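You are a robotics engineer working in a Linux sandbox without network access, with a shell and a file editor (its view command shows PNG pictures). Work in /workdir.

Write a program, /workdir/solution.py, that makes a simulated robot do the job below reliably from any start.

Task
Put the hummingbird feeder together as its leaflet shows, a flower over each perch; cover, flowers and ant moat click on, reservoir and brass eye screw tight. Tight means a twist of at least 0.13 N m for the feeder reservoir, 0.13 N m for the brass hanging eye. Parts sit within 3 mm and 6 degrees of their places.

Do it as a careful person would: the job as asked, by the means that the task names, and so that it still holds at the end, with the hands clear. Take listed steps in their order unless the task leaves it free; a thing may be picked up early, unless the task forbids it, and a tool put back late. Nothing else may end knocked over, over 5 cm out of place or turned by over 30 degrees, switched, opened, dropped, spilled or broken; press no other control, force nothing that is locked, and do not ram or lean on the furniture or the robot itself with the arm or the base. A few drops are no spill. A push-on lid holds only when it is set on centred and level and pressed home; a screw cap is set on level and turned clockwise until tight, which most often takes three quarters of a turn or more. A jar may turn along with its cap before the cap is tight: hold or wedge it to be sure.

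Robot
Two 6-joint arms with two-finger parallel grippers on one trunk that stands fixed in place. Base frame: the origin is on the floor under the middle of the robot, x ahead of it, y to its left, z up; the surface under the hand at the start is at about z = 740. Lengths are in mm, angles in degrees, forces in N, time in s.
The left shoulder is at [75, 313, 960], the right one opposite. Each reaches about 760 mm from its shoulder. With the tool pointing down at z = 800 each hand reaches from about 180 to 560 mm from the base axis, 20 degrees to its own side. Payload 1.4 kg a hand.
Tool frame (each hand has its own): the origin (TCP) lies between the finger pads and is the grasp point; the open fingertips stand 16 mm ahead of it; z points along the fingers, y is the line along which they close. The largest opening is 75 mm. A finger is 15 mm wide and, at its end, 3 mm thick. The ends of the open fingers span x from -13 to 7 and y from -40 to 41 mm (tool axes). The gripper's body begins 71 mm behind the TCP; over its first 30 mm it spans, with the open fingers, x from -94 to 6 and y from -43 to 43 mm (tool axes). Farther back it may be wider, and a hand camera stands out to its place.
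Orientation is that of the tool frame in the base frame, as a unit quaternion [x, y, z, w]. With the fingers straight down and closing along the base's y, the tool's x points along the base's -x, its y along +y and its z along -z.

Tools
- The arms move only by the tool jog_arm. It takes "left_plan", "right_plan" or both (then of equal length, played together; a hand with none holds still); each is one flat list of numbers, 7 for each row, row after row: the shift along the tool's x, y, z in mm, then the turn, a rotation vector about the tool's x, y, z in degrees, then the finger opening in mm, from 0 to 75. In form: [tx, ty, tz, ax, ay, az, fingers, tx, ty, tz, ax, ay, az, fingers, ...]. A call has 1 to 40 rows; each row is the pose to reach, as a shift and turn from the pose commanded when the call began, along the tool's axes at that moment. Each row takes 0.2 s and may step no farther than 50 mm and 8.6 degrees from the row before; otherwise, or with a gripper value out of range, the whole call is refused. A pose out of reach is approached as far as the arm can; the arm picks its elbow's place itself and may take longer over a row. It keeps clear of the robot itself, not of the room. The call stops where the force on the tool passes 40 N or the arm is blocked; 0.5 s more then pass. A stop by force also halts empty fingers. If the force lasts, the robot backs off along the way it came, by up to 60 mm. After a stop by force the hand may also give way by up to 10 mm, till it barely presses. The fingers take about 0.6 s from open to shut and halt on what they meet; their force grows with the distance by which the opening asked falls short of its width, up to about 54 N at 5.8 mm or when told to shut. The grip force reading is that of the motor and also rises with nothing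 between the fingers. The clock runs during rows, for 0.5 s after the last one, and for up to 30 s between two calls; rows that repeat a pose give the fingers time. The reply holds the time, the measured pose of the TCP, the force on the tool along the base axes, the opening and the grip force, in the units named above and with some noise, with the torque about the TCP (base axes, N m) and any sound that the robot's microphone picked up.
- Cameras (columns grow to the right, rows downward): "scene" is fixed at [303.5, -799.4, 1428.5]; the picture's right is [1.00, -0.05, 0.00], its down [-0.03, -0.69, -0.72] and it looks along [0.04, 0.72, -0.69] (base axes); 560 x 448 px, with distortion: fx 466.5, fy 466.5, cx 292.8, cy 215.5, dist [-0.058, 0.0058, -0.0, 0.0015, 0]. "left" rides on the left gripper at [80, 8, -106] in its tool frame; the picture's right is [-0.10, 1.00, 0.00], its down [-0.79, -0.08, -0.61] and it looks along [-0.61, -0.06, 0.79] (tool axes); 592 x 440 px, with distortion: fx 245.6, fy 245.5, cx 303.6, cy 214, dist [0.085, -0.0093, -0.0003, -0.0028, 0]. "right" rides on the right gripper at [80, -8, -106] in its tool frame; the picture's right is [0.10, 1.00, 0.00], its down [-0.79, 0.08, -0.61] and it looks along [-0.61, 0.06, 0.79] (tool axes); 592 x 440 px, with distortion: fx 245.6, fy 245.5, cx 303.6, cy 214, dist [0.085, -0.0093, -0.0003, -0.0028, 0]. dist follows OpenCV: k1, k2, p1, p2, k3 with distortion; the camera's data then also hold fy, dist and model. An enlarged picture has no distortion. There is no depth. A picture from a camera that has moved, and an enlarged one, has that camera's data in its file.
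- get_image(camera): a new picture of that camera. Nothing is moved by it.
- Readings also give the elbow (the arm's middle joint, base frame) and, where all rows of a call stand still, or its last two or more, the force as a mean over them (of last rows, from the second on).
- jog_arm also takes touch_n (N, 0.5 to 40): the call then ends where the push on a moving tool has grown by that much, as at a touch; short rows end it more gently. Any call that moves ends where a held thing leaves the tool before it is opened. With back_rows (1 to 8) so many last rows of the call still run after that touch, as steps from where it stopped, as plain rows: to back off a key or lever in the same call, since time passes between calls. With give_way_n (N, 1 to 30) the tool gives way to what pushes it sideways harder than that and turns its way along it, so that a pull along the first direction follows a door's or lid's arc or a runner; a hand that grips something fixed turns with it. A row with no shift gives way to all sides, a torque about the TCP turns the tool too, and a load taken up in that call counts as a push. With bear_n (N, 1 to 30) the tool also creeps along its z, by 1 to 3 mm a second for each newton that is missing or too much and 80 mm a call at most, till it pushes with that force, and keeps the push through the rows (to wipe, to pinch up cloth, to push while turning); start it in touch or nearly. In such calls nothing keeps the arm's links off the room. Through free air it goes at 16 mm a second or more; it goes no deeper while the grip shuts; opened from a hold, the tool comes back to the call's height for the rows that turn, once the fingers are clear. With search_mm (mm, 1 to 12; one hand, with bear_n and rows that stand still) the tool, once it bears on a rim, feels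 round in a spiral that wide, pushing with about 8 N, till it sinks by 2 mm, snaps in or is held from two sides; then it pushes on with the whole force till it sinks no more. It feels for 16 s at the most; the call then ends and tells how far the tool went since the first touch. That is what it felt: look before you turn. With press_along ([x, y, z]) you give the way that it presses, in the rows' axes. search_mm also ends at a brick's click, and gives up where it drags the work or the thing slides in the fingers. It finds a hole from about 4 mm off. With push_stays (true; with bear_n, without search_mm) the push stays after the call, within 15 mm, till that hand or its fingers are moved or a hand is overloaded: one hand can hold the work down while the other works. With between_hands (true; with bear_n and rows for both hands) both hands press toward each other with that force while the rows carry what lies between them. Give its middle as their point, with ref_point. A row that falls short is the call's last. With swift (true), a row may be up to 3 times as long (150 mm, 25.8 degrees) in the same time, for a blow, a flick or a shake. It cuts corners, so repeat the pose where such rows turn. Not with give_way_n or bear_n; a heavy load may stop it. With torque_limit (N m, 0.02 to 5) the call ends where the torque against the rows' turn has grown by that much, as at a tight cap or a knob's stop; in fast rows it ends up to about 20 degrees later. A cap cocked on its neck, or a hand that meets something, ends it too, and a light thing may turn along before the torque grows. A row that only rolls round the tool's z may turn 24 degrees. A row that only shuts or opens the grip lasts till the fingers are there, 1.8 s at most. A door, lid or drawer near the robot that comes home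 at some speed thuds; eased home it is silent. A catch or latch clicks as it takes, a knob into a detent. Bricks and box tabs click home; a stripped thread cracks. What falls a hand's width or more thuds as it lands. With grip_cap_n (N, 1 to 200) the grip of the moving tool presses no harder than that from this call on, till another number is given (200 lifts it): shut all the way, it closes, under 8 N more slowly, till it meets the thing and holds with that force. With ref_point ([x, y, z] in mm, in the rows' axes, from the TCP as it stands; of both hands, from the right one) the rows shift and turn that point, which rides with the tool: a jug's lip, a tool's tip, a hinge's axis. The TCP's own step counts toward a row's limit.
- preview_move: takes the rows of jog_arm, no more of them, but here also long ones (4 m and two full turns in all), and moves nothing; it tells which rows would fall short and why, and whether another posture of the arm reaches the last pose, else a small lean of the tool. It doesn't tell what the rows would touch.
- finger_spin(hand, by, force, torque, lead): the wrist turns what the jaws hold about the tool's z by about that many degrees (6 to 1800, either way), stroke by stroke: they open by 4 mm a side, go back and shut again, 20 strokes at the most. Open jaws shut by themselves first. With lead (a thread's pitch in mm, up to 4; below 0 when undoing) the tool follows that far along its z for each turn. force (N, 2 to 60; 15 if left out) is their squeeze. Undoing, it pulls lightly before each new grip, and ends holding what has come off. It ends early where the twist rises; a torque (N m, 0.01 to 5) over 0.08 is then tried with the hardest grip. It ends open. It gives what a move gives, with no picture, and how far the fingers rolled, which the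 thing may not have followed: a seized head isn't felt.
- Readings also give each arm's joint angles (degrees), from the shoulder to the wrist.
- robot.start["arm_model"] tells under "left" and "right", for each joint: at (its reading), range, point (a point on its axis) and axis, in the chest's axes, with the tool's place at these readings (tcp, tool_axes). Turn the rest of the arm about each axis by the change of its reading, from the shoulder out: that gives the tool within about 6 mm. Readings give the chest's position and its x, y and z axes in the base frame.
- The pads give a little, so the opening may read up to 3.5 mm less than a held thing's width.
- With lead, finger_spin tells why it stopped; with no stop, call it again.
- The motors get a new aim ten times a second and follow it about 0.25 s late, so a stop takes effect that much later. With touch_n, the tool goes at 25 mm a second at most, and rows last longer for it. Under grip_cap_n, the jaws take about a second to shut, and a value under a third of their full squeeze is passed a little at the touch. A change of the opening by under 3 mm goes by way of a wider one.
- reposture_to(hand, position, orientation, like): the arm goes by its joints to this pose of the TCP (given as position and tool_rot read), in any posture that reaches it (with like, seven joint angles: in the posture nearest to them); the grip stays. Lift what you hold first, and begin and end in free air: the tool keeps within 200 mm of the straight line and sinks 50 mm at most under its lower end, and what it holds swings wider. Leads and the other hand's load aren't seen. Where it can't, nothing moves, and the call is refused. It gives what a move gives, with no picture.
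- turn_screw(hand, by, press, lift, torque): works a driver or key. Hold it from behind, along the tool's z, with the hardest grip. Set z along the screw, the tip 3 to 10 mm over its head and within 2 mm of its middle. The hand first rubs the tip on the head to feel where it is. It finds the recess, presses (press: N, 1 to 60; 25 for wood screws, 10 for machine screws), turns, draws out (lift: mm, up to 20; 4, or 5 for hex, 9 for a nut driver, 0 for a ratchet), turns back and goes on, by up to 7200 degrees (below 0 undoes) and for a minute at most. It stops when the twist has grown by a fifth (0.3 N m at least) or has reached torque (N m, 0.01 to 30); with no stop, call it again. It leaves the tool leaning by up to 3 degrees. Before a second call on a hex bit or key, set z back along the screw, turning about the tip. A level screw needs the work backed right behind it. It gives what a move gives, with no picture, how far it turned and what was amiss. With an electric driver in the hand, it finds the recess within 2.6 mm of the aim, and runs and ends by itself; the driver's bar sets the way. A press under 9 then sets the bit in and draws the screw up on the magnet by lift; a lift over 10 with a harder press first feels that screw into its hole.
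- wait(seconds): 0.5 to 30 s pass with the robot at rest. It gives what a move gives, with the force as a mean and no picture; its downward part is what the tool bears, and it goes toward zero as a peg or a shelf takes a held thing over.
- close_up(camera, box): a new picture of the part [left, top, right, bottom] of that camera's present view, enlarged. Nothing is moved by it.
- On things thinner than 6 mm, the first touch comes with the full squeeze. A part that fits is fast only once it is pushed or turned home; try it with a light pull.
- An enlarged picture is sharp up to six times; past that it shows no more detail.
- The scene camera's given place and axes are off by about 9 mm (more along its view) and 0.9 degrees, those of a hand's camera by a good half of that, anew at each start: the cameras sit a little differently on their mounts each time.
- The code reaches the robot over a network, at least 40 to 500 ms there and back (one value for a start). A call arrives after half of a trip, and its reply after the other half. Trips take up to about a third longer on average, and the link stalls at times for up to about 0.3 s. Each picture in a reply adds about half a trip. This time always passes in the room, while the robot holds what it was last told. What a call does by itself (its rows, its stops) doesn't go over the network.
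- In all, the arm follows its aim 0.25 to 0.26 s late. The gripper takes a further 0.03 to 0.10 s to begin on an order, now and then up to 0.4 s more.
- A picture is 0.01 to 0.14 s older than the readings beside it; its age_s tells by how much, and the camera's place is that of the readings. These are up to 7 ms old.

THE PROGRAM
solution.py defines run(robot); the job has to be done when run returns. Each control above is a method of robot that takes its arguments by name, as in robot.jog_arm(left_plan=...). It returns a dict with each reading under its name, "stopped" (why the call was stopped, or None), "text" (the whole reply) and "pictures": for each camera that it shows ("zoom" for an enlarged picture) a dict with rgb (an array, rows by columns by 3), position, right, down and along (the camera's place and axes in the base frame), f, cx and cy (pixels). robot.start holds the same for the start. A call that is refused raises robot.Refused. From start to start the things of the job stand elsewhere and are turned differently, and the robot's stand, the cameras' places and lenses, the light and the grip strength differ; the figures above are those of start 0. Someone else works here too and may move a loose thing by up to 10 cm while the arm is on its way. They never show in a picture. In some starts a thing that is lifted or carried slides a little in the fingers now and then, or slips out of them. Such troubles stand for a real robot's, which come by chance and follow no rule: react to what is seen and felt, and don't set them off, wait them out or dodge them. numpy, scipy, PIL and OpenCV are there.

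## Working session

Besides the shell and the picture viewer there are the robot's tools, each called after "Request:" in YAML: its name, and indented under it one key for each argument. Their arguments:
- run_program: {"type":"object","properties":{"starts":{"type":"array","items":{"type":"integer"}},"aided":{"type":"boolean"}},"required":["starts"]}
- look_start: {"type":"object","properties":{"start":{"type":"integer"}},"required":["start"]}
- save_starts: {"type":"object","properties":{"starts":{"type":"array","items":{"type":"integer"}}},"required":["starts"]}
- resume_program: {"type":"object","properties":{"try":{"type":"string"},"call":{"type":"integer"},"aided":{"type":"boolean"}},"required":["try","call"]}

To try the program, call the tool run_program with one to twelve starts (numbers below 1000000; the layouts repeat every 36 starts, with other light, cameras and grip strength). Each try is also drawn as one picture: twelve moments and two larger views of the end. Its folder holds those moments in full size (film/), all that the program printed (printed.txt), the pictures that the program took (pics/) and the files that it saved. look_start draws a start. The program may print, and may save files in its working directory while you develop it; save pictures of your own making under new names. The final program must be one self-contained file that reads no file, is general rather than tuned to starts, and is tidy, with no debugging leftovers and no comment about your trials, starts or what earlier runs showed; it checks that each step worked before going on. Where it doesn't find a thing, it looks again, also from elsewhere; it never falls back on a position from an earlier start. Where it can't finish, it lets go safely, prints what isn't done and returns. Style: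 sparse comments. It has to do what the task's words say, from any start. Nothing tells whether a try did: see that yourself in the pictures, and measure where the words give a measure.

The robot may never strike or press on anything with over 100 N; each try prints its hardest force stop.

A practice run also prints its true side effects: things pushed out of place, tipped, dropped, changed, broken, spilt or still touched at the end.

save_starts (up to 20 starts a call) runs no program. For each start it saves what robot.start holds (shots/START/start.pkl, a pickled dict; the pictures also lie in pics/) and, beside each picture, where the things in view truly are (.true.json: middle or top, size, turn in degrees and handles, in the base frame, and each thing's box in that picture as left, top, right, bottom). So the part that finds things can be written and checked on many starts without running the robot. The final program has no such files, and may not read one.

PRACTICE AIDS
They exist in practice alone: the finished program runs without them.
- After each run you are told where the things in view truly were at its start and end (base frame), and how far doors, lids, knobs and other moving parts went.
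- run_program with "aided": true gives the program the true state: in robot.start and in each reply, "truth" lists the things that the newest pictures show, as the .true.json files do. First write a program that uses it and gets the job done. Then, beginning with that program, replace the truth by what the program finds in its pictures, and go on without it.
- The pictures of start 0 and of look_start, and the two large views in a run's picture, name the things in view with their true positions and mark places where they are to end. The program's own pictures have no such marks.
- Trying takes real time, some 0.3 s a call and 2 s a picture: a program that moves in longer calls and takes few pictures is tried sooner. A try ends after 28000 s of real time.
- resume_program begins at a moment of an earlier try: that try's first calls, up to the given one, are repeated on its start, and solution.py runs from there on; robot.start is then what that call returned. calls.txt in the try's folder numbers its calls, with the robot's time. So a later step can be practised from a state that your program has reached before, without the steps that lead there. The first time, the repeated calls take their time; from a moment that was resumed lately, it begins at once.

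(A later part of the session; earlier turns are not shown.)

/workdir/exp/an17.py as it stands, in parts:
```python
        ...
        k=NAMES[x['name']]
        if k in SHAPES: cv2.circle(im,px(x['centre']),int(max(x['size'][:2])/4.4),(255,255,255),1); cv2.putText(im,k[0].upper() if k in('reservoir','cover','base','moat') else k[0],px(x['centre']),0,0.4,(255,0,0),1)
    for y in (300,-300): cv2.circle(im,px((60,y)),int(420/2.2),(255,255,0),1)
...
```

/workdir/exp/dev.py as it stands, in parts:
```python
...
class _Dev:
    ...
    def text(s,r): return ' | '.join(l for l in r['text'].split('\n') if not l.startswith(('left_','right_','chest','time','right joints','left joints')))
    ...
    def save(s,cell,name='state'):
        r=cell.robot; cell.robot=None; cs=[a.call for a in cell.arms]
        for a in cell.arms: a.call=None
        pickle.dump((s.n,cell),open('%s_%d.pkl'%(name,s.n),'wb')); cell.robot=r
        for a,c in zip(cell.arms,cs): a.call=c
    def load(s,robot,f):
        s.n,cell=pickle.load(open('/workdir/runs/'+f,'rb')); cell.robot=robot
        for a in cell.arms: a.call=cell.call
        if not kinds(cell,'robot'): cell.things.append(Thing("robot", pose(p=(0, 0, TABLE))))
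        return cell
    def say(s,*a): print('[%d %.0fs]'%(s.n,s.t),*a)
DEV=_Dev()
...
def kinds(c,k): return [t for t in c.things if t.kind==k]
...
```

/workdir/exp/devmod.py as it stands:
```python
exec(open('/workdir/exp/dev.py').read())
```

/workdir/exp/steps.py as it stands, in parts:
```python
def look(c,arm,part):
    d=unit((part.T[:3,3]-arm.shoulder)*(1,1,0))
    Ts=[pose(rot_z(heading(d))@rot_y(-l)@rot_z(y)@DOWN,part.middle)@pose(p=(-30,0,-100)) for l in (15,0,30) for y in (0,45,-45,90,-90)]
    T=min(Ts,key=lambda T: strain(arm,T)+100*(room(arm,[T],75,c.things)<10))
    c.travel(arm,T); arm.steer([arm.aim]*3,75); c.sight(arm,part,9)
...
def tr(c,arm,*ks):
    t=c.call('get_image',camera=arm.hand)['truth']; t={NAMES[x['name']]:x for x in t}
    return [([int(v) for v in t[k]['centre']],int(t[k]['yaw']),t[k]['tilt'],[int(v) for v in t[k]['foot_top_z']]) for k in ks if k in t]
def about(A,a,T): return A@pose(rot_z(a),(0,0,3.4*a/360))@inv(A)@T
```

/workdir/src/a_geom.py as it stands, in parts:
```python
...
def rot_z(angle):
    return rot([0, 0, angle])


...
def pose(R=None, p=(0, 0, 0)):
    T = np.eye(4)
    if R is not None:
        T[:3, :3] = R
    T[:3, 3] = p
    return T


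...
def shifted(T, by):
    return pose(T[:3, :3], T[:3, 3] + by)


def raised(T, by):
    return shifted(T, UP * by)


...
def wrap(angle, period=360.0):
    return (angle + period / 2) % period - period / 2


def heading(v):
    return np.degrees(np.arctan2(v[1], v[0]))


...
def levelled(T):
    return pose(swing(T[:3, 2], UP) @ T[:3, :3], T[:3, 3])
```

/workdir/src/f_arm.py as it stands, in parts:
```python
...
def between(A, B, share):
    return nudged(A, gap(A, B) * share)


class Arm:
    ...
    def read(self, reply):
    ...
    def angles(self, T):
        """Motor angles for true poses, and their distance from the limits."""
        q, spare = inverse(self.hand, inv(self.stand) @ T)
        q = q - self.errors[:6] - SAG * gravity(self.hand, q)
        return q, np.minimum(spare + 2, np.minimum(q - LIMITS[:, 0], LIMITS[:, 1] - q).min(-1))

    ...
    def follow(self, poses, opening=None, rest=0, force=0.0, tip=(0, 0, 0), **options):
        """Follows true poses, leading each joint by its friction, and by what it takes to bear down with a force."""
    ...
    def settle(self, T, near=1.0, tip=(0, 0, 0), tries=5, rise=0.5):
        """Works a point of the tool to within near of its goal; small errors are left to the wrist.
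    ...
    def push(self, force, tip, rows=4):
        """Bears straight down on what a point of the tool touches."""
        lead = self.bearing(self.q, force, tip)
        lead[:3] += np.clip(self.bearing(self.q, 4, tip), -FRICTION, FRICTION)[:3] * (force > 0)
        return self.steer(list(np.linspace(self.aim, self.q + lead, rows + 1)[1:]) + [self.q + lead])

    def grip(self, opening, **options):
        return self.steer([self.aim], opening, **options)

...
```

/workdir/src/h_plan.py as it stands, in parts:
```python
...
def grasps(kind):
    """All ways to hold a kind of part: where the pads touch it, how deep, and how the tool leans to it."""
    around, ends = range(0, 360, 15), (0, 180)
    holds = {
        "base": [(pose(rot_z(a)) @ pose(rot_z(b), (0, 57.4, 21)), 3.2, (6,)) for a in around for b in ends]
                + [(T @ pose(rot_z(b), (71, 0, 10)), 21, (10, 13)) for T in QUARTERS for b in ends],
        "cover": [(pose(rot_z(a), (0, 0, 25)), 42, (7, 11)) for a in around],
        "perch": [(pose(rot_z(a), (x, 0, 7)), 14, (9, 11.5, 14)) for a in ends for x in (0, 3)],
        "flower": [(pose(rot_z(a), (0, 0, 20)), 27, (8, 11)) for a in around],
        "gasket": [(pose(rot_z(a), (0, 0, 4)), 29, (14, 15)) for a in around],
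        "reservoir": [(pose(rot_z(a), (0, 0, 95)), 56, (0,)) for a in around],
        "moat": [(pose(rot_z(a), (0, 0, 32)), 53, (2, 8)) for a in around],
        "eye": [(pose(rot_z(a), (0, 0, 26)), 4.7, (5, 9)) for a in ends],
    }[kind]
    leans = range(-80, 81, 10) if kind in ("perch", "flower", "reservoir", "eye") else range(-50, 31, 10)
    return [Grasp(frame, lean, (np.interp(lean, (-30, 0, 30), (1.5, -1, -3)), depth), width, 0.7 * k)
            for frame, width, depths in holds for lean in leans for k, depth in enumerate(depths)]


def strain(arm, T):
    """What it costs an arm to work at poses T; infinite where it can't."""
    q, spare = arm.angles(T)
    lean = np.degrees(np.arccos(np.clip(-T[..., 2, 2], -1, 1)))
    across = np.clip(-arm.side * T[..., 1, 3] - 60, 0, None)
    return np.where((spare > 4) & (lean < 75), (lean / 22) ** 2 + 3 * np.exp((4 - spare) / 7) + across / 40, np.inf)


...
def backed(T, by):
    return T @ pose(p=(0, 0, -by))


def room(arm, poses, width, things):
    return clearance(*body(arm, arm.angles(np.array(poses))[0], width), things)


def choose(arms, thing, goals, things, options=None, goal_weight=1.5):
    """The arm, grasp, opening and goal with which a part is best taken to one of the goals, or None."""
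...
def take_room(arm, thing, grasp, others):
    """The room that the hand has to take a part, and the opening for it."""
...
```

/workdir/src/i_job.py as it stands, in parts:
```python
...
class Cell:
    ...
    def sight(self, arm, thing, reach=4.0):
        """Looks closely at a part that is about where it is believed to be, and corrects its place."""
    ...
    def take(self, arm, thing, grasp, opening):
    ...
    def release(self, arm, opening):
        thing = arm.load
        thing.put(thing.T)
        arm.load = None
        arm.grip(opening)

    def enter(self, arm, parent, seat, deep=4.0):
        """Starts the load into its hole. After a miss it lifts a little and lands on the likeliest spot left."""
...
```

View /workdir/tmp/lay0.jpg

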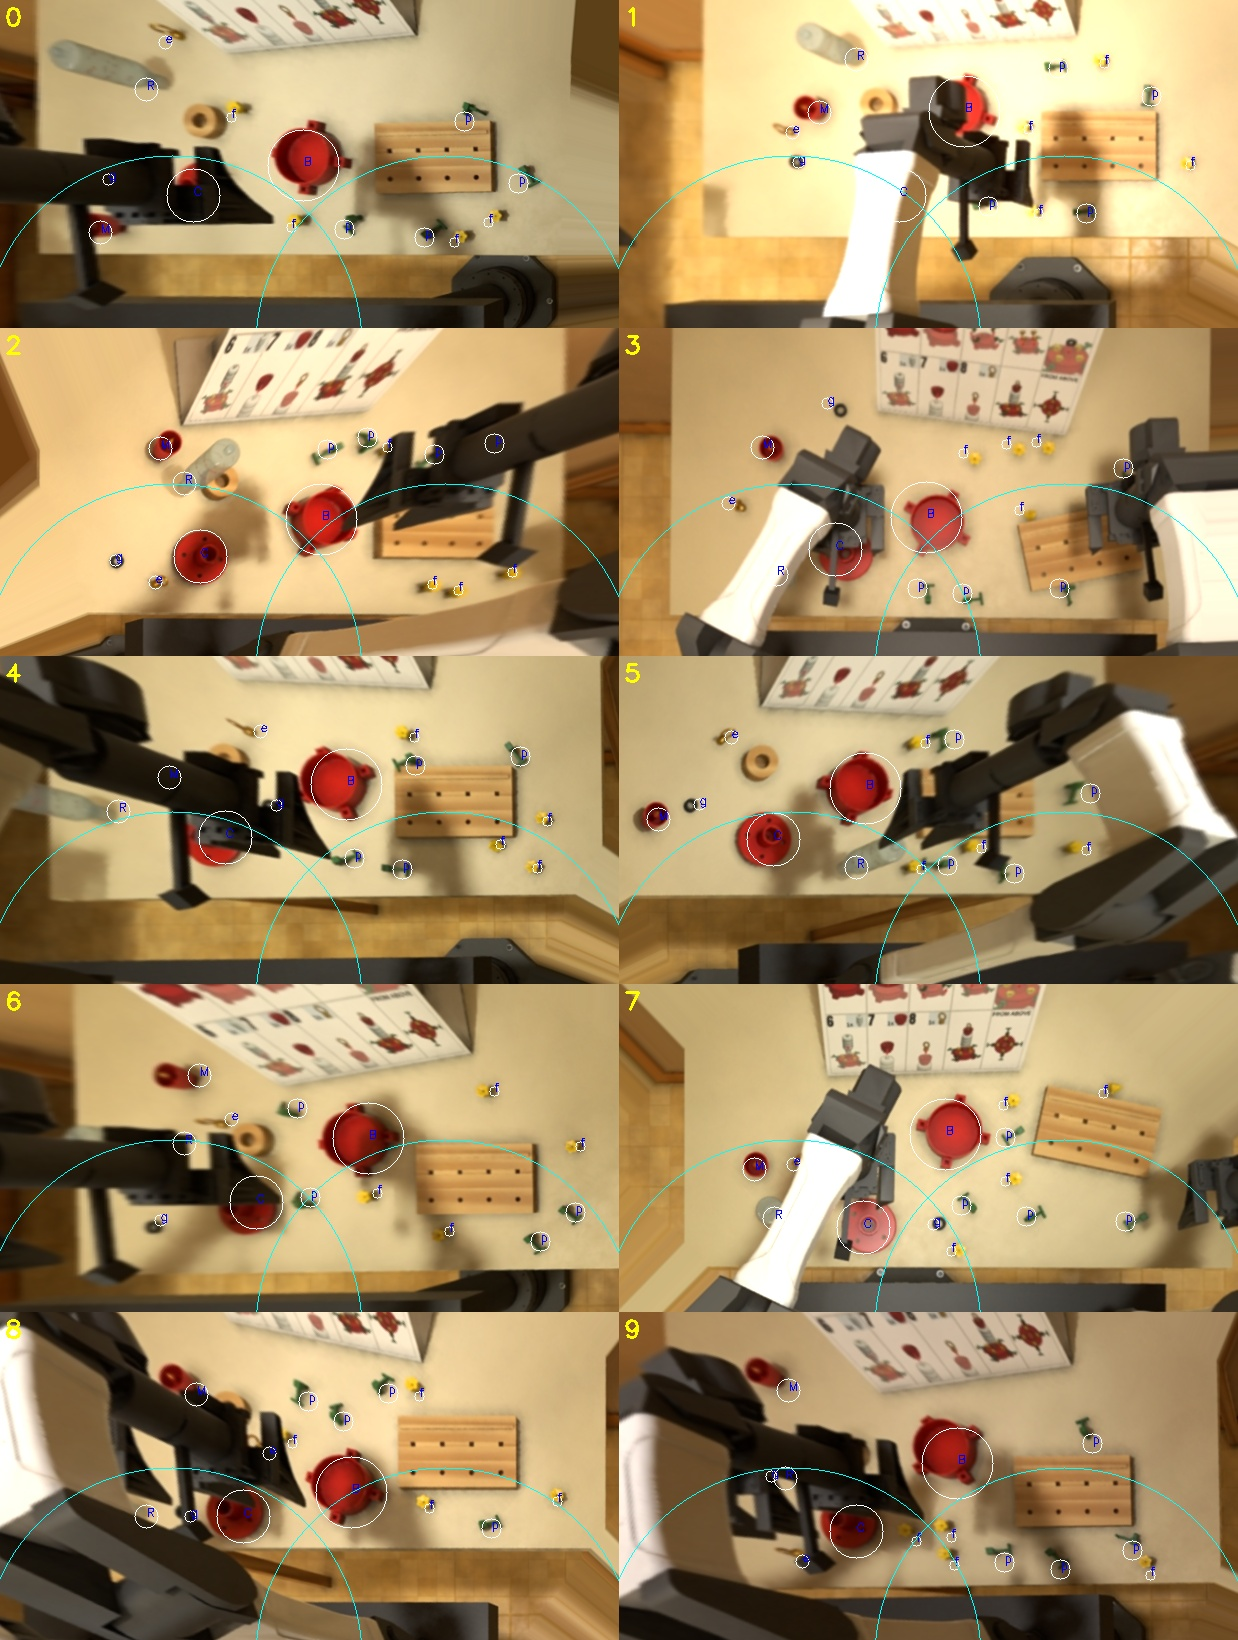

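View /workdir/tmp/lay1.jpg

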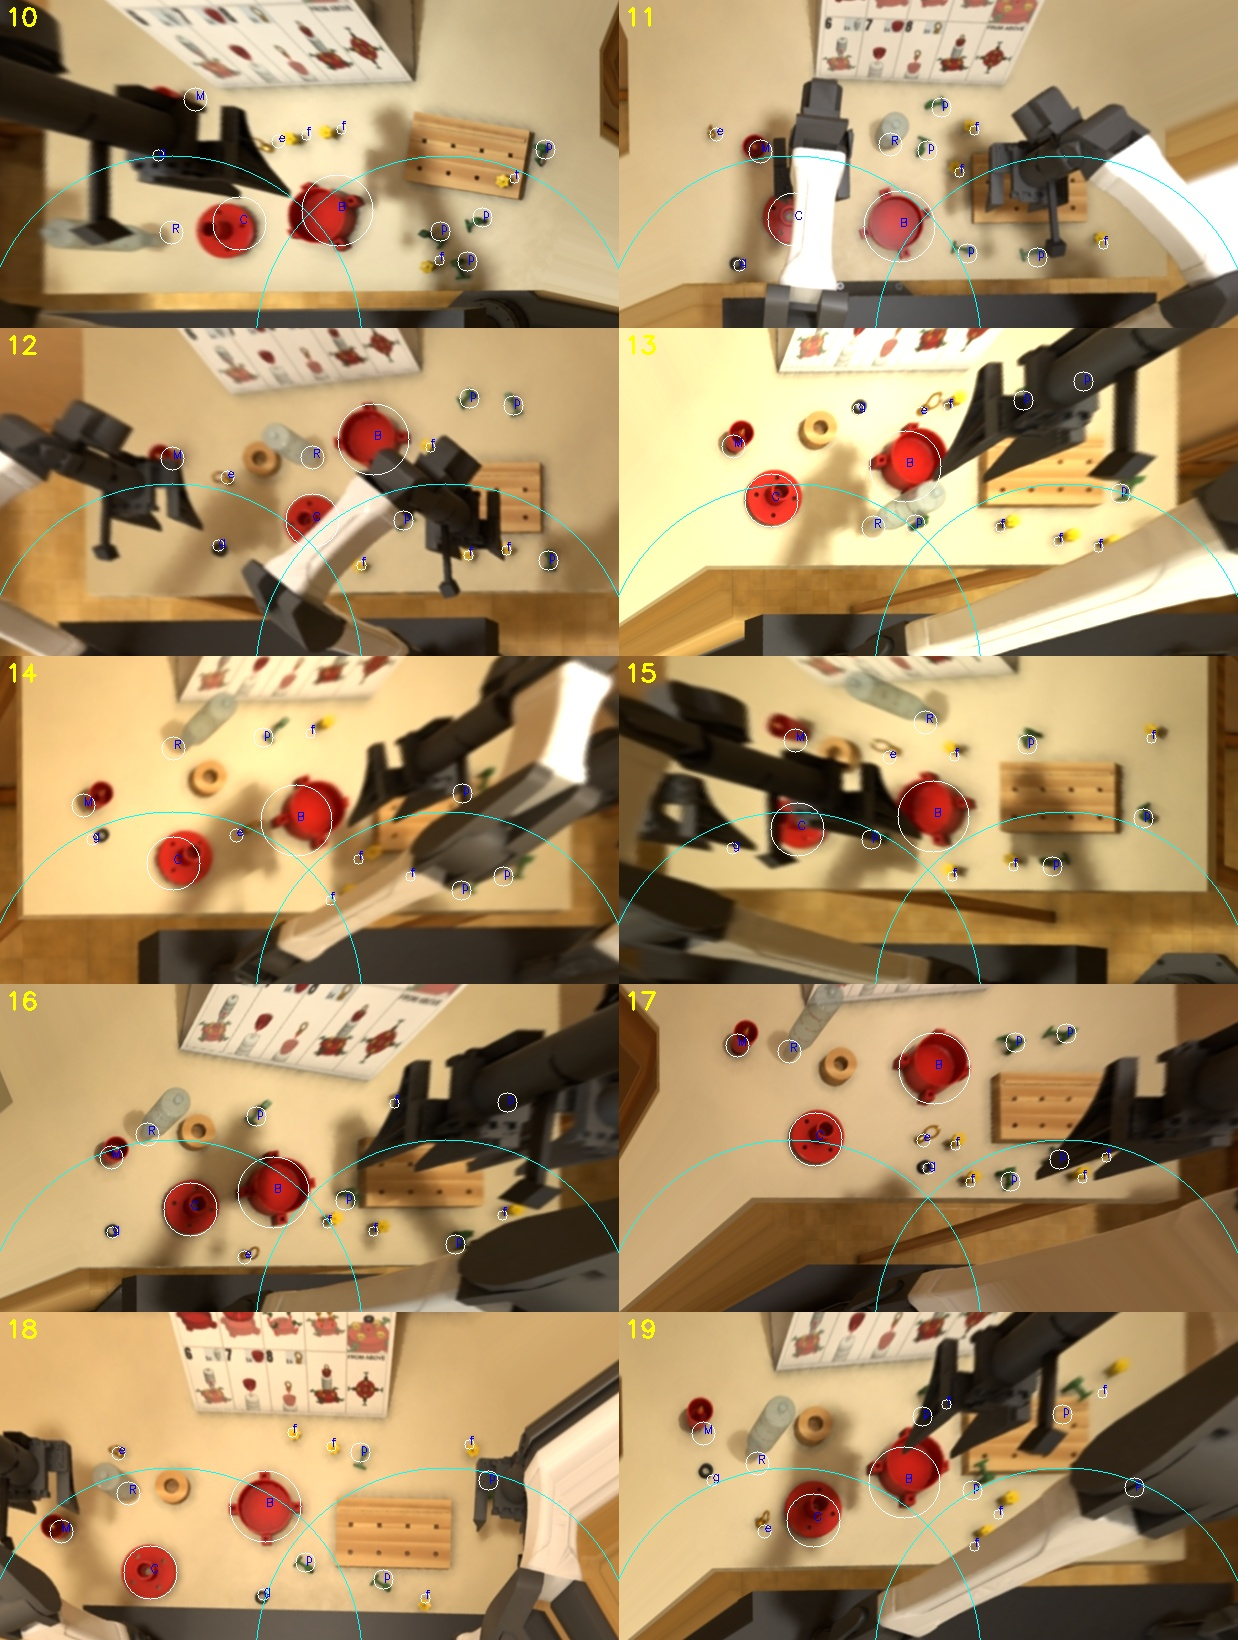

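```bash
cd /workdir
cat > solution.py <<'E'
import sys; sys.path.insert(0,'/workdir/exp')
from devmod import *
exec(open('/workdir/exp/steps.py').read())
@guarded
def run(robot):
    c=DEV.load(robot,'028_start16/state_450.pkl'); L,R=c.arms; arm=L
    base,cover,res,moat,eye=[kinds(c,k)[0] for k in ('base','cover','reservoir','moat','eye')]
    def rep(tag,r): DEV.say(tag,gap(moat.T@seat,eye.T)[:3],arm.force,arm.torque,DEV.text(r),tr(c,arm,'base','cover','moat','eye'))
    look(c,arm,eye)
    goals=[moat.T@SEATS['eye'][1][0]@pose(rot_z(a)) for a in range(0,360,15)]
    opts=[g for g in grasps('eye') if -20<=g.lean<=0]
    arm,grasp,opening,goal=choose([L],eye,[raised(g,-25) for g in goals],c.things,opts)
    c.take(arm,eye,grasp,opening); DEV.say('hold',gap(inv(grasp.T),eye.pose)); DEV.save(c)
    H=inv(eye.pose)
    ok=[g for g in goals if all(arm.angles(raised(g@pose(rot_z(-a))@H,h))[1]>3 for a in (0,45,90,135) for h in (0,)) and arm.angles(raised(g@H,40))[1]>2]
    DEV.say(len(ok)); seat=inv(moat.T)@ok[len(ok)//2]
    c.enter(arm,moat,seat,1.5); DEV.save(c); tip=eye.pose[:3,3]
    for F in (2,4): rep(F,arm.push(F,tip))
    DEV.save(c)
E
```

```text
(no output)
```

Request:
resume_program:
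  try: "028_start16"
  call: 450
  aided: true

```text
start 16: the program ran to its end; ended at 492 s after 4 calls; force stops 0; side effects: none; picture: runs/029_start16/film.png
truly, at the start (base frame, mm): feeder base middle [362.0, 79.0, 754.0], turned 97.0 degrees; perch middle [529.0, 115.0, 747.0], turned 142.0 degrees; perch middle [247.0, -322.0, 747.0], turned -159.0 degrees; perch middle [560.0, -436.0, 747.0], turned -37.0 degrees; perch middle [344.0, -81.0, 747.0], turned -113.0 degrees; rubber gasket middle [273.0, 432.0, 743.0], turned 176.0 degrees; feeder cover middle [323.0, 260.0, 756.0], turned 79.0 degrees; feeder flower middle [556.0, -189.0, 750.0], turned -103.0 degrees; feeder flower middle [293.0, -41.0, 750.0], turned -83.0 degrees; feeder flower middle [275.0, -141.0, 750.0], turned -54.0 degrees; feeder flower middle [310.0, -425.0, 750.0], turned -51.0 degrees; feeder reservoir middle [488.0, 355.0, 802.0], turned -74.0 degrees; ant moat middle [439.0, 434.0, 761.0], turned 172.0 degrees; brass hanging eye middle [219.0, 141.0, 761.0], turned 171.0 degrees; drying board middle [395.0, -235.0, 749.0], turned -90.0 degrees; bottle stand middle [485.0, 250.0, 748.0], turned -90.0 degrees
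truly, at the end (base frame, mm): feeder base middle [366.0, 73.0, 754.0], turned 84.0 degrees; perch middle [375.0, 158.0, 757.0], turned 84.0 degrees; perch middle [247.0, -322.0, 747.0], turned -159.0 degrees; perch middle [560.0, -436.0, 747.0], turned -37.0 degrees; perch middle [344.0, -81.0, 747.0], turned -113.0 degrees; rubber gasket middle [365.0, 73.0, 778.0], turned 82.0 degrees; feeder cover middle [366.0, 73.0, 778.0], turned -98.0 degrees; feeder flower middle [556.0, -189.0, 750.0], turned -103.0 degrees; feeder flower middle [360.0, 33.0, 775.0], turned 81.0 degrees; feeder flower middle [275.0, -141.0, 750.0], turned -54.0 degrees; feeder flower middle [310.0, -425.0, 750.0], turned -51.0 degrees; feeder reservoir middle [366.0, 73.0, 843.0], turned -60.0 degrees; ant moat middle [366.0, 73.0, 917.0], turned 114.0 degrees; brass hanging eye middle [219.0, 141.0, 761.0], turned 171.0 degrees; bottle stand middle [485.0, 250.0, 748.0], turned -90.0 degrees; drying board middle [395.0, -235.0, 749.0], turned -90.0 degrees
[454 492s] fit eye score 0.86 shown 1.00 [ 5.11  0.93  0.41 -0.27 -0.02  0.24]
[454 492s] choose eye 43 5 inf None
[454 492s] CRASH TypeError('cannot unpack non-iterable NoneType object') run:12 < run:57
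[454 492s] cpu 1.521866918
```

```bash
cd /workdir; cat > exp/an18.py <<'E'
import sys; sys.path.insert(0,'/workdir/exp')
from devmod import *
c=DEV.load(None,'028_start16/state_450.pkl'); eye=kinds(c,'eye')[0]; eye.put(shifted(eye.T,(5,1,0))); print(eye.T)
others=[t for t in c.things if t is not eye]
for arm in c.arms:
  for g in grasps('eye')[::2]:
    at=eye.T@g.T; s=strain(arm,at)
    if np.isfinite(s): print(arm.hand,g.lean,at[:3,0],'strain %.1f'%s,take_room(arm,eye,g,others),[ (t.kind,round(room(arm,[at,backed(at,55)],27,[t]))) for t in others if room(arm,[at,backed(at,55)],27,[t])<2])
E
python3 exp/an18.py
```

```text
[[ -0.99  -0.16   0.   224.  ]
 [  0.16  -0.99   0.   142.  ]
 [  0.     0.     1.   740.92]
 [  0.     0.     0.     1.  ]]
left 40 [ 0.76 -0.12  0.64] strain 6.1 (np.float64(-85.12925542579615), 26.7) [('robot', -85)]
left 50 [ 0.63 -0.1   0.77] strain 7.6 (np.float64(-85.08856375568928), 26.7) [('base', -4), ('perch', -4), ('perch', -4), ('perch', -4), ('perch', -4), ('gasket', -4), ('cover', -4), ('flower', -4), ('flower', -4), ('flower', -4), ('flower', -4), ('reservoir', -4), ('moat', -4), ('board', -4), ('stand', -4), ('leaflet', -4), ('robot', -85)]
left 60 [ 0.49 -0.08  0.87] strain 8.9 (np.float64(-73.72650601375403), 26.7) [('base', -25), ('perch', -25), ('perch', -25), ('perch', -25), ('perch', -25), ('gasket', -25), ('cover', -25), ('flower', -25), ('flower', -25), ('flower', -25), ('flower', -25), ('reservoir', -25), ('moat', -25), ('board', -25), ('stand', -25), ('leaflet', -25), ('robot', -74)]
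left -40 [-0.76  0.12 -0.64] strain 4.8 (np.float64(-59.27273042163722), 26.7) [('robot', -59)]
left -30 [-0.86  0.14 -0.5 ] strain 2.5 (np.float64(-58.41252297890412), 26.7) [('robot', -46)]
left -20 [-0.93  0.15 -0.34] strain 1.0 (np.float64(-53.888665954333874), 26.7) [('robot', -54)]
left -10 [-0.97  0.15 -0.17] strain 0.3 (np.float64(-33.40807868337424), 26.7) [('robot', -33)]
left 0 [-0.99  0.16  0.  ] strain 0.0 (np.float64(-15.719370573043307), 26.7) [('moat', -5), ('robot', -16)]
left 10 [-0.97  0.15  0.17] strain 0.2 (np.float64(-29.45406102412918), 26.7) [('reservoir', -10), ('moat', -29), ('robot', -1)]
left 20 [-0.93  0.15  0.34] strain 0.8 (np.float64(-34.290666112276334), 26.7) [('reservoir', -33), ('moat', -34)]
left 30 [-0.86  0.14  0.5 ] strain 1.9 (np.float64(-29.37895867307264), 26.7) [('cover', 0), ('reservoir', -29), ('moat', -20)]
left 40 [-0.76  0.12  0.64] strain 3.6 (np.float64(-40.20153537944903), 26.7) [('base', -10), ('cover', -16), ('reservoir', -27), ('moat', -40)]
left 50 [-0.63  0.1   0.77] strain 6.4 (np.float64(-24.301445107388872), 26.7) [('base', -20), ('perch', -2), ('perch', -2), ('perch', -2), ('perch', -2), ('gasket', -8), ('cover', -20), ('flower', -2), ('flower', -2), ('flower', -2), ('flower', -2), ('reservoir', -22), ('moat', -18), ('board', -2), ('stand', -2), ('leaflet', -2), ('robot', -2)]
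right -20 [ 0.93 -0.15 -0.34] strain 4.4 (np.float64(-18.206554896575426), 26.7) [('reservoir', -4), ('moat', -6), ('robot', -18)]
right -10 [ 0.97 -0.15 -0.17] strain 3.1 (np.float64(-34.72561918921747), 26.7) [('robot', -35)]
right 0 [ 0.99 -0.16  0.  ] strain 2.5 (np.float64(-48.96742967753562), 26.7) [('robot', -49)]
right 10 [ 0.97 -0.15  0.17] strain 2.6 (np.float64(-50.65614350042074), 26.7) [('robot', -45)]
right 20 [ 0.93 -0.15  0.34] strain 3.1 (np.float64(-52.25637333028715), 26.7) [('robot', -52)]
right 30 [ 0.86 -0.14  0.5 ] strain 4.0 (np.float64(-67.3008345417436), 26.7) [('robot', -67)]
right 40 [ 0.76 -0.12  0.64] strain 5.4 (np.float64(-87.29380175648873), 26.7) [('robot', -87)]
right 50 [ 0.63 -0.1   0.77] strain 7.4 (np.float64(-87.43837805198439), 26.7) [('base', -2), ('perch', -2), ('perch', -2), ('perch', -2), ('perch', -2), ('gasket', -2), ('cover', -2), ('flower', -2), ('flower', -2), ('flower', -2), ('flower', -2), ('reservoir', -2), ('moat', -2), ('board', -2), ('stand', -2), ('leaflet', -2), ('robot', -87)]
right 60 [ 0.49 -0.08  0.87] strain 10.3 (np.float64(-71.40956741459865), 26.7) [('base', -22), ('perch', -22), ('perch', -22), ('perch', -22), ('perch', -22), ('gasket', -22), ('cover', -22), ('flower', -22), ('flower', -22), ('flower', -22), ('flower', -22), ('reservoir', -22), ('moat', -22), ('board', -22), ('stand', -22), ('leaflet', -22), ('robot', -71)]
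right 70 [ 0.34 -0.05  0.94] strain 14.9 (np.float64(-77.29474525537842), 26.7) [('base', -55), ('perch', -55), ('perch', -55), ('perch', -55), ('perch', -55), ('gasket', -55), ('cover', -55), ('flower', -55), ('flower', -55), ('flower', -55), ('flower', -55), ('reservoir', -55), ('moat', -55), ('board', -55), ('stand', -55), ('leaflet', -55), ('robot', -77)]
right -60 [-0.49  0.08 -0.87] strain 10.4 (np.float64(-53.246931451022306), 26.7) [('base', -10), ('perch', -10), ('perch', -10), ('perch', -10), ('perch', -10), ('gasket', -10), ('cover', -10), ('flower', -10), ('flower', -10), ('flower', -10), ('flower', -10), ('reservoir', -10), ('moat', -10), ('board', -10), ('stand', -10), ('leaflet', -10), ('robot', -53)]
right -50 [-0.63  0.1  -0.77] strain 7.4 (np.float64(-47.85200957038654), 26.7) [('robot', -41)]
right -40 [-0.76  0.12 -0.64] strain 5.4 (np.float64(-57.126358873863296), 26.7) [('robot', -57)]
right -30 [-0.86  0.14 -0.5 ] strain 3.9 (np.float64(-60.591028978815075), 26.7) [('robot', -48)]
right -20 [-0.93  0.15 -0.34] strain 2.9 (np.float64(-51.69370442293905), 26.7) [('robot', -52)]
right -10 [-0.97  0.15 -0.17] strain 2.3 (np.float64(-31.294014464564157), 26.7) [('robot', -31)]
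right 0 [-0.99  0.16  0.  ] strain 2.1 (np.float64(-13.79227359279821), 26.7) [('moat', -4), ('robot', -14)]
right 10 [-0.97  0.15  0.17] strain 2.4 (np.float64(-29.229161231411748), 26.7) [('reservoir', -9), ('moat', -29), ('robot', 0)]
right 20 [-0.93  0.15  0.34] strain 3.4 (np.float64(-34.31086622905212), 26.7) [('reservoir', -32), ('moat', -34)]
right 30 [-0.86  0.14  0.5 ] strain 6.9 (np.float64(-29.267979408071447), 26.7) [('cover', 2), ('reservoir', -29), ('moat', -23)]
```

```bash
cd /workdir; python3 - <<'E'
s=open('src/h_plan.py').read()
s=s.replace('''        "eye": [(pose(rot_z(a), (0, 0, 26)), 4.7, (5, 9)) for a in ends],''','''        "eye": [(pose(rot_z(a), (0, 0, 26)), 28.3 if a % 180 else 4.7, (5, 9)) for a in range(0, 360, 90)],''')
open('src/h_plan.py','w').write(s)
E
python3 exp/an18.py | cut -c1-150 | awk '{ if ($0 !~ /float64\(-[0-9][0-9]/) print }'
```

```text
[[ -0.99  -0.16   0.   224.  ]
 [  0.16  -0.99   0.   142.  ]
 [  0.     0.     1.   740.92]
 [  0.     0.     0.     1.  ]]
left -50 [ 0.1   0.63 -0.77] strain 5.7 (np.float64(-0.807476950861016), 50.3) [('robot', -1)]
left -40 [ 0.12  0.76 -0.64] strain 3.8 (np.float64(-3.0324563814925156), 50.3) [('robot', -3)]
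left -30 [ 0.14  0.86 -0.5 ] strain 2.1 (np.float64(-0.0635298346168156), 42.3) [('robot', 0)]
left -20 [ 0.15  0.93 -0.34] strain 1.0 (np.float64(-0.5868437253417937), 37.3) []
left -10 [ 0.15  0.97 -0.17] strain 0.3 (np.float64(-3.370626322691834), 37.3) [('robot', -1)]
left 0 [0.16 0.99 0.  ] strain 0.0 (np.float64(-5.857574226506813), 37.3) [('robot', -3)]
left 10 [0.15 0.97 0.17] strain 0.2 (np.float64(-8.914514974041964), 37.3) [('robot', -5)]
left 10 [-0.15 -0.97  0.17] strain 2.5 (np.float64(4.3908094207880595), 50.3) []
left 20 [-0.15 -0.93  0.34] strain 1.7 (np.float64(5.463300896747654), 50.3) []
left 30 [-0.14 -0.86  0.5 ] strain 2.3 (7.333333333333333, 50.3) []
left 40 [-0.12 -0.76  0.64] strain 3.7 (7.333333333333333, 50.3) []
left 50 [-0.1  -0.63  0.77] strain 5.4 (np.float64(-4.093545201541701), 37.3) [('base', -4), ('perch', -4), ('perch', -4), ('perch', -4), ('perch', -4
right -50 [-0.1  -0.63 -0.77] strain 7.1 (np.float64(-7.320317469020978), 37.3) [('robot', -5)]
right -40 [-0.12 -0.76 -0.64] strain 5.3 (np.float64(-4.628547159266532), 37.3) [('robot', -2)]
right -30 [-0.14 -0.86 -0.5 ] strain 3.9 (np.float64(0.008727935259997821), 37.3) []
right -20 [-0.15 -0.93 -0.34] strain 2.9 (np.float64(2.725620364987577), 37.3) []
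right -10 [-0.15 -0.97 -0.17] strain 2.2 (np.float64(3.509444302929616), 42.3) []
right 0 [-0.16 -0.99  0.  ] strain 2.4 (np.float64(2.1403507098805505), 50.3) []
```

Request:
resume_program:
  try: "028_start16"
  call: 450
  aided: true

```text
start 16: the program ran to its end; ended at 492 s after 4 calls; force stops 0; side effects: none; picture: runs/030_start16/film.png
truly, at the start (base frame, mm): feeder base middle [362.0, 79.0, 754.0], turned 97.0 degrees; perch middle [529.0, 115.0, 747.0], turned 142.0 degrees; perch middle [247.0, -322.0, 747.0], turned -159.0 degrees; perch middle [560.0, -436.0, 747.0], turned -37.0 degrees; perch middle [344.0, -81.0, 747.0], turned -113.0 degrees; rubber gasket middle [273.0, 432.0, 743.0], turned 176.0 degrees; feeder cover middle [323.0, 260.0, 756.0], turned 79.0 degrees; feeder flower middle [556.0, -189.0, 750.0], turned -103.0 degrees; feeder flower middle [293.0, -41.0, 750.0], turned -83.0 degrees; feeder flower middle [275.0, -141.0, 750.0], turned -54.0 degrees; feeder flower middle [310.0, -425.0, 750.0], turned -51.0 degrees; feeder reservoir middle [488.0, 355.0, 802.0], turned -74.0 degrees; ant moat middle [439.0, 434.0, 761.0], turned 172.0 degrees; brass hanging eye middle [219.0, 141.0, 761.0], turned 171.0 degrees; drying board middle [395.0, -235.0, 749.0], turned -90.0 degrees; bottle stand middle [485.0, 250.0, 748.0], turned -90.0 degrees
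truly, at the end (base frame, mm): feeder base middle [366.0, 73.0, 754.0], turned 84.0 degrees; perch middle [375.0, 158.0, 757.0], turned 84.0 degrees; perch middle [247.0, -322.0, 747.0], turned -159.0 degrees; perch middle [560.0, -436.0, 747.0], turned -37.0 degrees; perch middle [344.0, -81.0, 747.0], turned -113.0 degrees; rubber gasket middle [365.0, 73.0, 778.0], turned 82.0 degrees; feeder cover middle [366.0, 73.0, 778.0], turned -98.0 degrees; feeder flower middle [556.0, -189.0, 750.0], turned -103.0 degrees; feeder flower middle [360.0, 33.0, 775.0], turned 81.0 degrees; feeder flower middle [275.0, -141.0, 750.0], turned -54.0 degrees; feeder flower middle [310.0, -425.0, 750.0], turned -51.0 degrees; feeder reservoir middle [366.0, 73.0, 843.0], turned -60.0 degrees; ant moat middle [366.0, 73.0, 917.0], turned 114.0 degrees; brass hanging eye middle [219.0, 141.0, 761.0], turned 171.0 degrees; bottle stand middle [485.0, 250.0, 748.0], turned -90.0 degrees; drying board middle [395.0, -235.0, 749.0], turned -90.0 degrees
[454 492s] fit eye score 0.86 shown 1.00 [ 4.75  1.15  0.57 -0.26 -0.01  0.22]
[454 492s] choose eye 86 10 inf None
[454 492s] CRASH TypeError('cannot unpack non-iterable NoneType object') run:12 < run:57
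[454 492s] cpu 1.450690397
```

```bash
cd /workdir; cat > solution.py <<'E'
import sys; sys.path.insert(0,'/workdir/exp')
from devmod import *
exec(open('/workdir/exp/steps.py').read())
@guarded
def run(robot):
    c=DEV.load(robot,'028_start16/state_450.pkl'); L,R=c.arms; arm=L
    base,cover,res,moat,eye=[kinds(c,k)[0] for k in ('base','cover','reservoir','moat','eye')]
    def rep(tag,r): DEV.say(tag,gap(moat.T@seat,eye.T)[:3],arm.force,arm.torque,DEV.text(r),tr(c,arm,'base','cover','moat','eye'))
    look(c,arm,eye)
    goals=[moat.T@SEATS['eye'][1][0]@pose(rot_z(a)) for a in range(0,360,5)]
    opts=[g for g in grasps('eye') if -20<=g.lean<=20]
    arm,grasp,opening,goal=choose([L],eye,[raised(g,-25) for g in goals],c.things[:1]+[t for t in c.things[1:] if t is not moat and t is not res],opts)
    c.take(arm,eye,grasp,opening); DEV.say('hold',gap(inv(grasp.T),eye.pose)); DEV.save(c)
    H=inv(eye.pose)
    goal=min(goals,key=lambda g: strain(arm,raised(g@H,42))); seat=inv(moat.T)@goal
    c.enter(arm,moat,seat,1.5); DEV.save(c); tip=eye.pose[:3,3]
    for F in (2,4): rep(F,arm.push(F,tip))
    DEV.save(c)
E
```

```text
(no output)
```

Request:
resume_program:
  try: "028_start16"
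  call: 450
  aided: true

```text
start 16: the program ran to its end; ended at 520 s after 30 calls; force stops 0; side effects: feeder eye is still touched; picture: runs/031_start16/film.png
truly, at the start (base frame, mm): feeder base middle [362.0, 79.0, 754.0], turned 97.0 degrees; perch middle [529.0, 115.0, 747.0], turned 142.0 degrees; perch middle [247.0, -322.0, 747.0], turned -159.0 degrees; perch middle [560.0, -436.0, 747.0], turned -37.0 degrees; perch middle [344.0, -81.0, 747.0], turned -113.0 degrees; rubber gasket middle [273.0, 432.0, 743.0], turned 176.0 degrees; feeder cover middle [323.0, 260.0, 756.0], turned 79.0 degrees; feeder flower middle [556.0, -189.0, 750.0], turned -103.0 degrees; feeder flower middle [293.0, -41.0, 750.0], turned -83.0 degrees; feeder flower middle [275.0, -141.0, 750.0], turned -54.0 degrees; feeder flower middle [310.0, -425.0, 750.0], turned -51.0 degrees; feeder reservoir middle [488.0, 355.0, 802.0], turned -74.0 degrees; ant moat middle [439.0, 434.0, 761.0], turned 172.0 degrees; brass hanging eye middle [219.0, 141.0, 761.0], turned 171.0 degrees; drying board middle [395.0, -235.0, 749.0], turned -90.0 degrees; bottle stand middle [485.0, 250.0, 748.0], turned -90.0 degrees
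truly, at the end (base frame, mm): feeder base middle [367.0, 24.0, 754.0], turned 83.0 degrees; perch middle [378.0, 109.0, 757.0], turned 83.0 degrees; perch middle [247.0, -322.0, 747.0], turned -159.0 degrees; perch middle [560.0, -436.0, 747.0], turned -37.0 degrees; perch middle [344.0, -81.0, 747.0], turned -113.0 degrees; rubber gasket middle [366.0, 24.0, 778.0], turned 81.0 degrees; feeder cover middle [367.0, 24.0, 778.0], turned -99.0 degrees; feeder flower middle [556.0, -189.0, 750.0], turned -103.0 degrees; feeder flower middle [360.0, -16.0, 775.0], turned 80.0 degrees; feeder flower middle [275.0, -141.0, 750.0], turned -54.0 degrees; feeder flower middle [310.0, -425.0, 750.0], turned -51.0 degrees; feeder reservoir middle [367.0, 24.0, 843.0], turned -61.0 degrees; ant moat middle [367.0, 24.0, 917.0], turned 113.0 degrees; brass hanging eye middle [360.0, 80.0, 937.0], turned -102.0 degrees; bottle stand middle [485.0, 250.0, 748.0], turned -90.0 degrees; drying board middle [395.0, -235.0, 749.0], turned -90.0 degrees
[454 492s] fit eye score 0.85 shown 1.00 [ 5.27  1.55  0.61 -0.15 -0.1   0.18]
[454 492s] choose eye 389 14 3.2 ('left', 20, 26.7)
[457 496s] fit eye score 0.95 shown 1.00 [-2.38 -0.26  0.23  0.31 -0.23 -0.59]
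[462 501s] at grasp [ 0.39 -0.1   0.54  0.59  0.01 -0.17]
[463 502s] gripped 3.9
[465 504s] fit held eye score 0.71 shown 0.24 [-1.99 -0.65 -0.25 -0.12  0.23 -0.19]
[465 504s] hold [-0.05 -0.4   1.78 -0.52  1.1  -0.37]
[468 506s] fit base score 0.09 shown 0.47 [ 2.14  0.19  0.11 -0.05  0.03 -0.69]
[470 509s] fit base score 0.09 shown 0.45 [-1.26 -1.55 -0.09  0.05 -0.02  0.51]
[476 516s] peck [0. 0.] hover [-0.81  1.11  9.43] landed [-1.12  1.52  5.05] then [-2.39  2.09 -0.84] [0.6 1.  0.6] 
[478 518s] 2 [-3.47  3.94 -4.16] [-0.1 -1.   0. ] [-0.03  0.01 -0.02]  [([367, 24, 754], 83, 0, [740, 768]), ([367, 24, 778], -99, 0, [761, 794]), ([367, 24, 917], 113, 0, [896, 938]), ([362, 76, 946], -102, 3, [925, 968])]
[480 520s] 4 [ -6.34   9.19 -13.9 ] [0.6 1.4 1.4] [-0.06  0.01  0.  ]  [([367, 24, 754], 83, 0, [740, 768]), ([367, 24, 778], -99, 0, [761, 794]), ([367, 24, 917], 113, 0, [896, 938]), ([360, 80, 937], -102, 5, [915, 959])]
[480 520s] cpu 4.559448567
```

```bash
cd /workdir; python3 - <<'E'
s=open('solution.py').read()
a=s.index("    arm,grasp,opening,goal=choose("); b=s.index("    c.take(")
s=s[:a]+"    grasp=[g for g in opts if g.lean==10 and g.width>20 and (eye.T@g.T)[1,0]<0][0]; opening=50\n"+s[b:]
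open('solution.py','w').write(s)
E
```

```text
(no output)
```

Request:
resume_program:
  try: "028_start16"
  call: 450
  aided: true

```text
start 16: the program ran to its end; ended at 551 s after 58 calls; force stops 0; side effects: feeder eye is still touched; picture: runs/032_start16/film.png
truly, at the start (base frame, mm): feeder base middle [362.0, 79.0, 754.0], turned 97.0 degrees; perch middle [529.0, 115.0, 747.0], turned 142.0 degrees; perch middle [247.0, -322.0, 747.0], turned -159.0 degrees; perch middle [560.0, -436.0, 747.0], turned -37.0 degrees; perch middle [344.0, -81.0, 747.0], turned -113.0 degrees; rubber gasket middle [273.0, 432.0, 743.0], turned 176.0 degrees; feeder cover middle [323.0, 260.0, 756.0], turned 79.0 degrees; feeder flower middle [556.0, -189.0, 750.0], turned -103.0 degrees; feeder flower middle [293.0, -41.0, 750.0], turned -83.0 degrees; feeder flower middle [275.0, -141.0, 750.0], turned -54.0 degrees; feeder flower middle [310.0, -425.0, 750.0], turned -51.0 degrees; feeder reservoir middle [488.0, 355.0, 802.0], turned -74.0 degrees; ant moat middle [439.0, 434.0, 761.0], turned 172.0 degrees; brass hanging eye middle [219.0, 141.0, 761.0], turned 171.0 degrees; drying board middle [395.0, -235.0, 749.0], turned -90.0 degrees; bottle stand middle [485.0, 250.0, 748.0], turned -90.0 degrees
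truly, at the end (base frame, mm): feeder base middle [374.0, 71.0, 754.0], turned 83.0 degrees; perch middle [385.0, 155.0, 757.0], turned 83.0 degrees; perch middle [247.0, -322.0, 747.0], turned -159.0 degrees; perch middle [560.0, -436.0, 747.0], turned -37.0 degrees; perch middle [344.0, -81.0, 747.0], turned -113.0 degrees; rubber gasket middle [373.0, 71.0, 778.0], turned 80.0 degrees; feeder cover middle [374.0, 71.0, 778.0], turned -99.0 degrees; feeder flower middle [556.0, -189.0, 750.0], turned -103.0 degrees; feeder flower middle [367.0, 30.0, 775.0], turned 80.0 degrees; feeder flower middle [275.0, -141.0, 750.0], turned -54.0 degrees; feeder flower middle [310.0, -425.0, 750.0], turned -51.0 degrees; feeder reservoir middle [374.0, 71.0, 843.0], turned -61.0 degrees; ant moat middle [374.0, 71.0, 917.0], turned 113.0 degrees; brass hanging eye middle [374.0, 71.0, 954.0], turned -68.0 degrees; bottle stand middle [485.0, 250.0, 748.0], turned -90.0 degrees; drying board middle [395.0, -235.0, 749.0], turned -90.0 degrees
[454 492s] fit eye score 0.85 shown 1.00 [ 4.77  1.23  0.51 -0.23  0.01  0.19]
[457 495s] fit eye score 0.85 shown 1.00 [ 0.54  0.23  1.47  0.03 -0.02 -0.28]
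[463 501s] at grasp [ 1.35  0.44  0.27  1.   -0.02  0.05]
[464 502s] gripped 27.7
[466 504s] fit held eye score 0.93 shown 0.92 [ 0.37 -0.2  -1.16 -0.77  0.42  0.24]
[466 504s] hold [-0.69 -0.19 -1.53 -0.76 -0.69  0.14]
[470 509s] fit base score 0.21 shown 0.48 [ 1.76 -2.07  0.55 -0.13 -0.13 -1.34]
[473 512s] fit base score 0.20 shown 0.45 [ 0.63 -2.3   0.32 -0.16 -0.17 -1.28]
[479 520s] peck [0. 0.] hover [-0.51 -0.52 11.45] landed [-0.57 -0.44  8.91] then [-0.48 -0.53  8.39] [-0.4 -0.3  5.9] 
[481 521s] fit base score 0.84 shown 0.54 [ 9.11 -3.34  0.41 -0.28  0.34 -1.33]
[487 529s] peck [0.25 0.25] hover [-1.08 -0.09  9.98] landed [-1.02 -0.13  7.81] then [-0.95 -0.19  7.49] [0.1 0.3 5.5] 
[490 532s] fit base score 0.96 shown 0.43 [ 0.17  0.21  0.55 -0.02  0.31  0.05]
[496 539s] peck [0.5  0.25] hover [ 1.88  1.83 11.41] landed [1.79 1.97 7.74] then [1.81 1.97 7.43] [ 0.2 -0.5  4.7] 
[498 540s] fit base score 0.96 shown 0.43 [ 0.05  0.33 -0.03  0.04  0.22 -0.05]
[504 547s] peck [0.5  0.25] hover [-0.47  0.44  9.75] landed [-0.66  0.67  7.17] then [-0.81  0.83  6.84] [-1.4  1.3  3. ] 
[506 549s] 2 [-2.03  2.02  3.03] [ 0.1 -0.4  3.7] [-0.01 -0.02 -0.01]  [([374, 71, 754], 83, 0, [740, 768]), ([374, 71, 778], -99, 0, [761, 794]), ([374, 71, 917], 113, 0, [896, 938]), ([374, 71, 954], -68, 0, [933, 975])]
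[508 550s] 4 [-2.23  2.1   2.51] [-0.7 -0.5  6.4] [-0.05  0.04 -0.03]  [([374, 71, 754], 83, 0, [740, 768]), ([374, 71, 778], -99, 0, [761, 794]), ([374, 71, 917], 113, 0, [896, 938]), ([374, 71, 954], -68, 0, [933, 975])]
[508 550s] cpu 6.130221587
```

```bash
cd /workdir; cat > solution.py <<'E'
import sys; sys.path.insert(0,'/workdir/exp')
from devmod import *
exec(open('/workdir/exp/steps.py').read())
@guarded
def run(robot):
    c=DEV.load(robot,'032_start16/state_508.pkl'); L,R=c.arms; arm=L
    base,cover,res,moat,eye=[kinds(c,k)[0] for k in ('base','cover','reservoir','moat','eye')]
    S=SEATS['eye'][1][0]; total=0
    def span(A,T0): return max([0]+[a for a in range(0,250,10) if all(arm.angles(about(A,-b,T0))[1]>4 for b in range(0,a+1,10))])
    for s in range(6):
        A=moat.T@S; tip=eye.pose[:3,3]
        if s:
            r=arm.push(8,tip); DEV.say('push',arm.force,arm.torque,DEV.text(r),tr(c,arm,'base','cover','moat','eye'))
            T0=arm.T; far=span(A,T0); a=0
            while a+20<=far:
                r=arm.follow([about(A,-a-b,T0) for b in range(5,21,5)],rest=1,force=8,tip=tip); a+=20; total+=20
                DEV.say(total,gap(about(A,-a,T0),arm.T),arm.force,arm.torque,DEV.text(r),[t[:3] for t in tr(c,arm,'base','cover','moat','eye')])
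                if abs(arm.torque[2])>0.2: DEV.save(c); return
        arm.push(0,tip,2); E=pose(levelled(eye.T)[:3,:3],np.r_[A[:2,3],A[2,3]+1.5]); c.release(arm,55); T1=arm.T
        gs=[g for g in grasps('eye') if g.lean==-10 and g.cost>0]
        g=max(gs,key=lambda g: span(A,E@g.T)); N=E@g.T
        turn=wrap(heading(N[:3,0])-heading(T1[:3,0])-100)+100
        arm.follow([between(about(A,turn*k,T1),about(A,turn*(k-1),N),k) for k in np.linspace(0,1,int(abs(turn)/8)+4)[1:]],rest=1)
        c.sight(arm,base,3); N=shifted(N,np.r_[(moat.T@S-A)[:2,3],0]); E=N@inv(g.T)
        arm.settle(N,1.0,(0,0,0),3); DEV.say('regrip',turn,g.width,span(A,N),gap(N,arm.T)); r=arm.grip(0); DEV.say(arm.width,DEV.text(r))
        eye.put(E,hand=arm); arm.load=eye; DEV.save(c)
E
```

```text
(no output)
```

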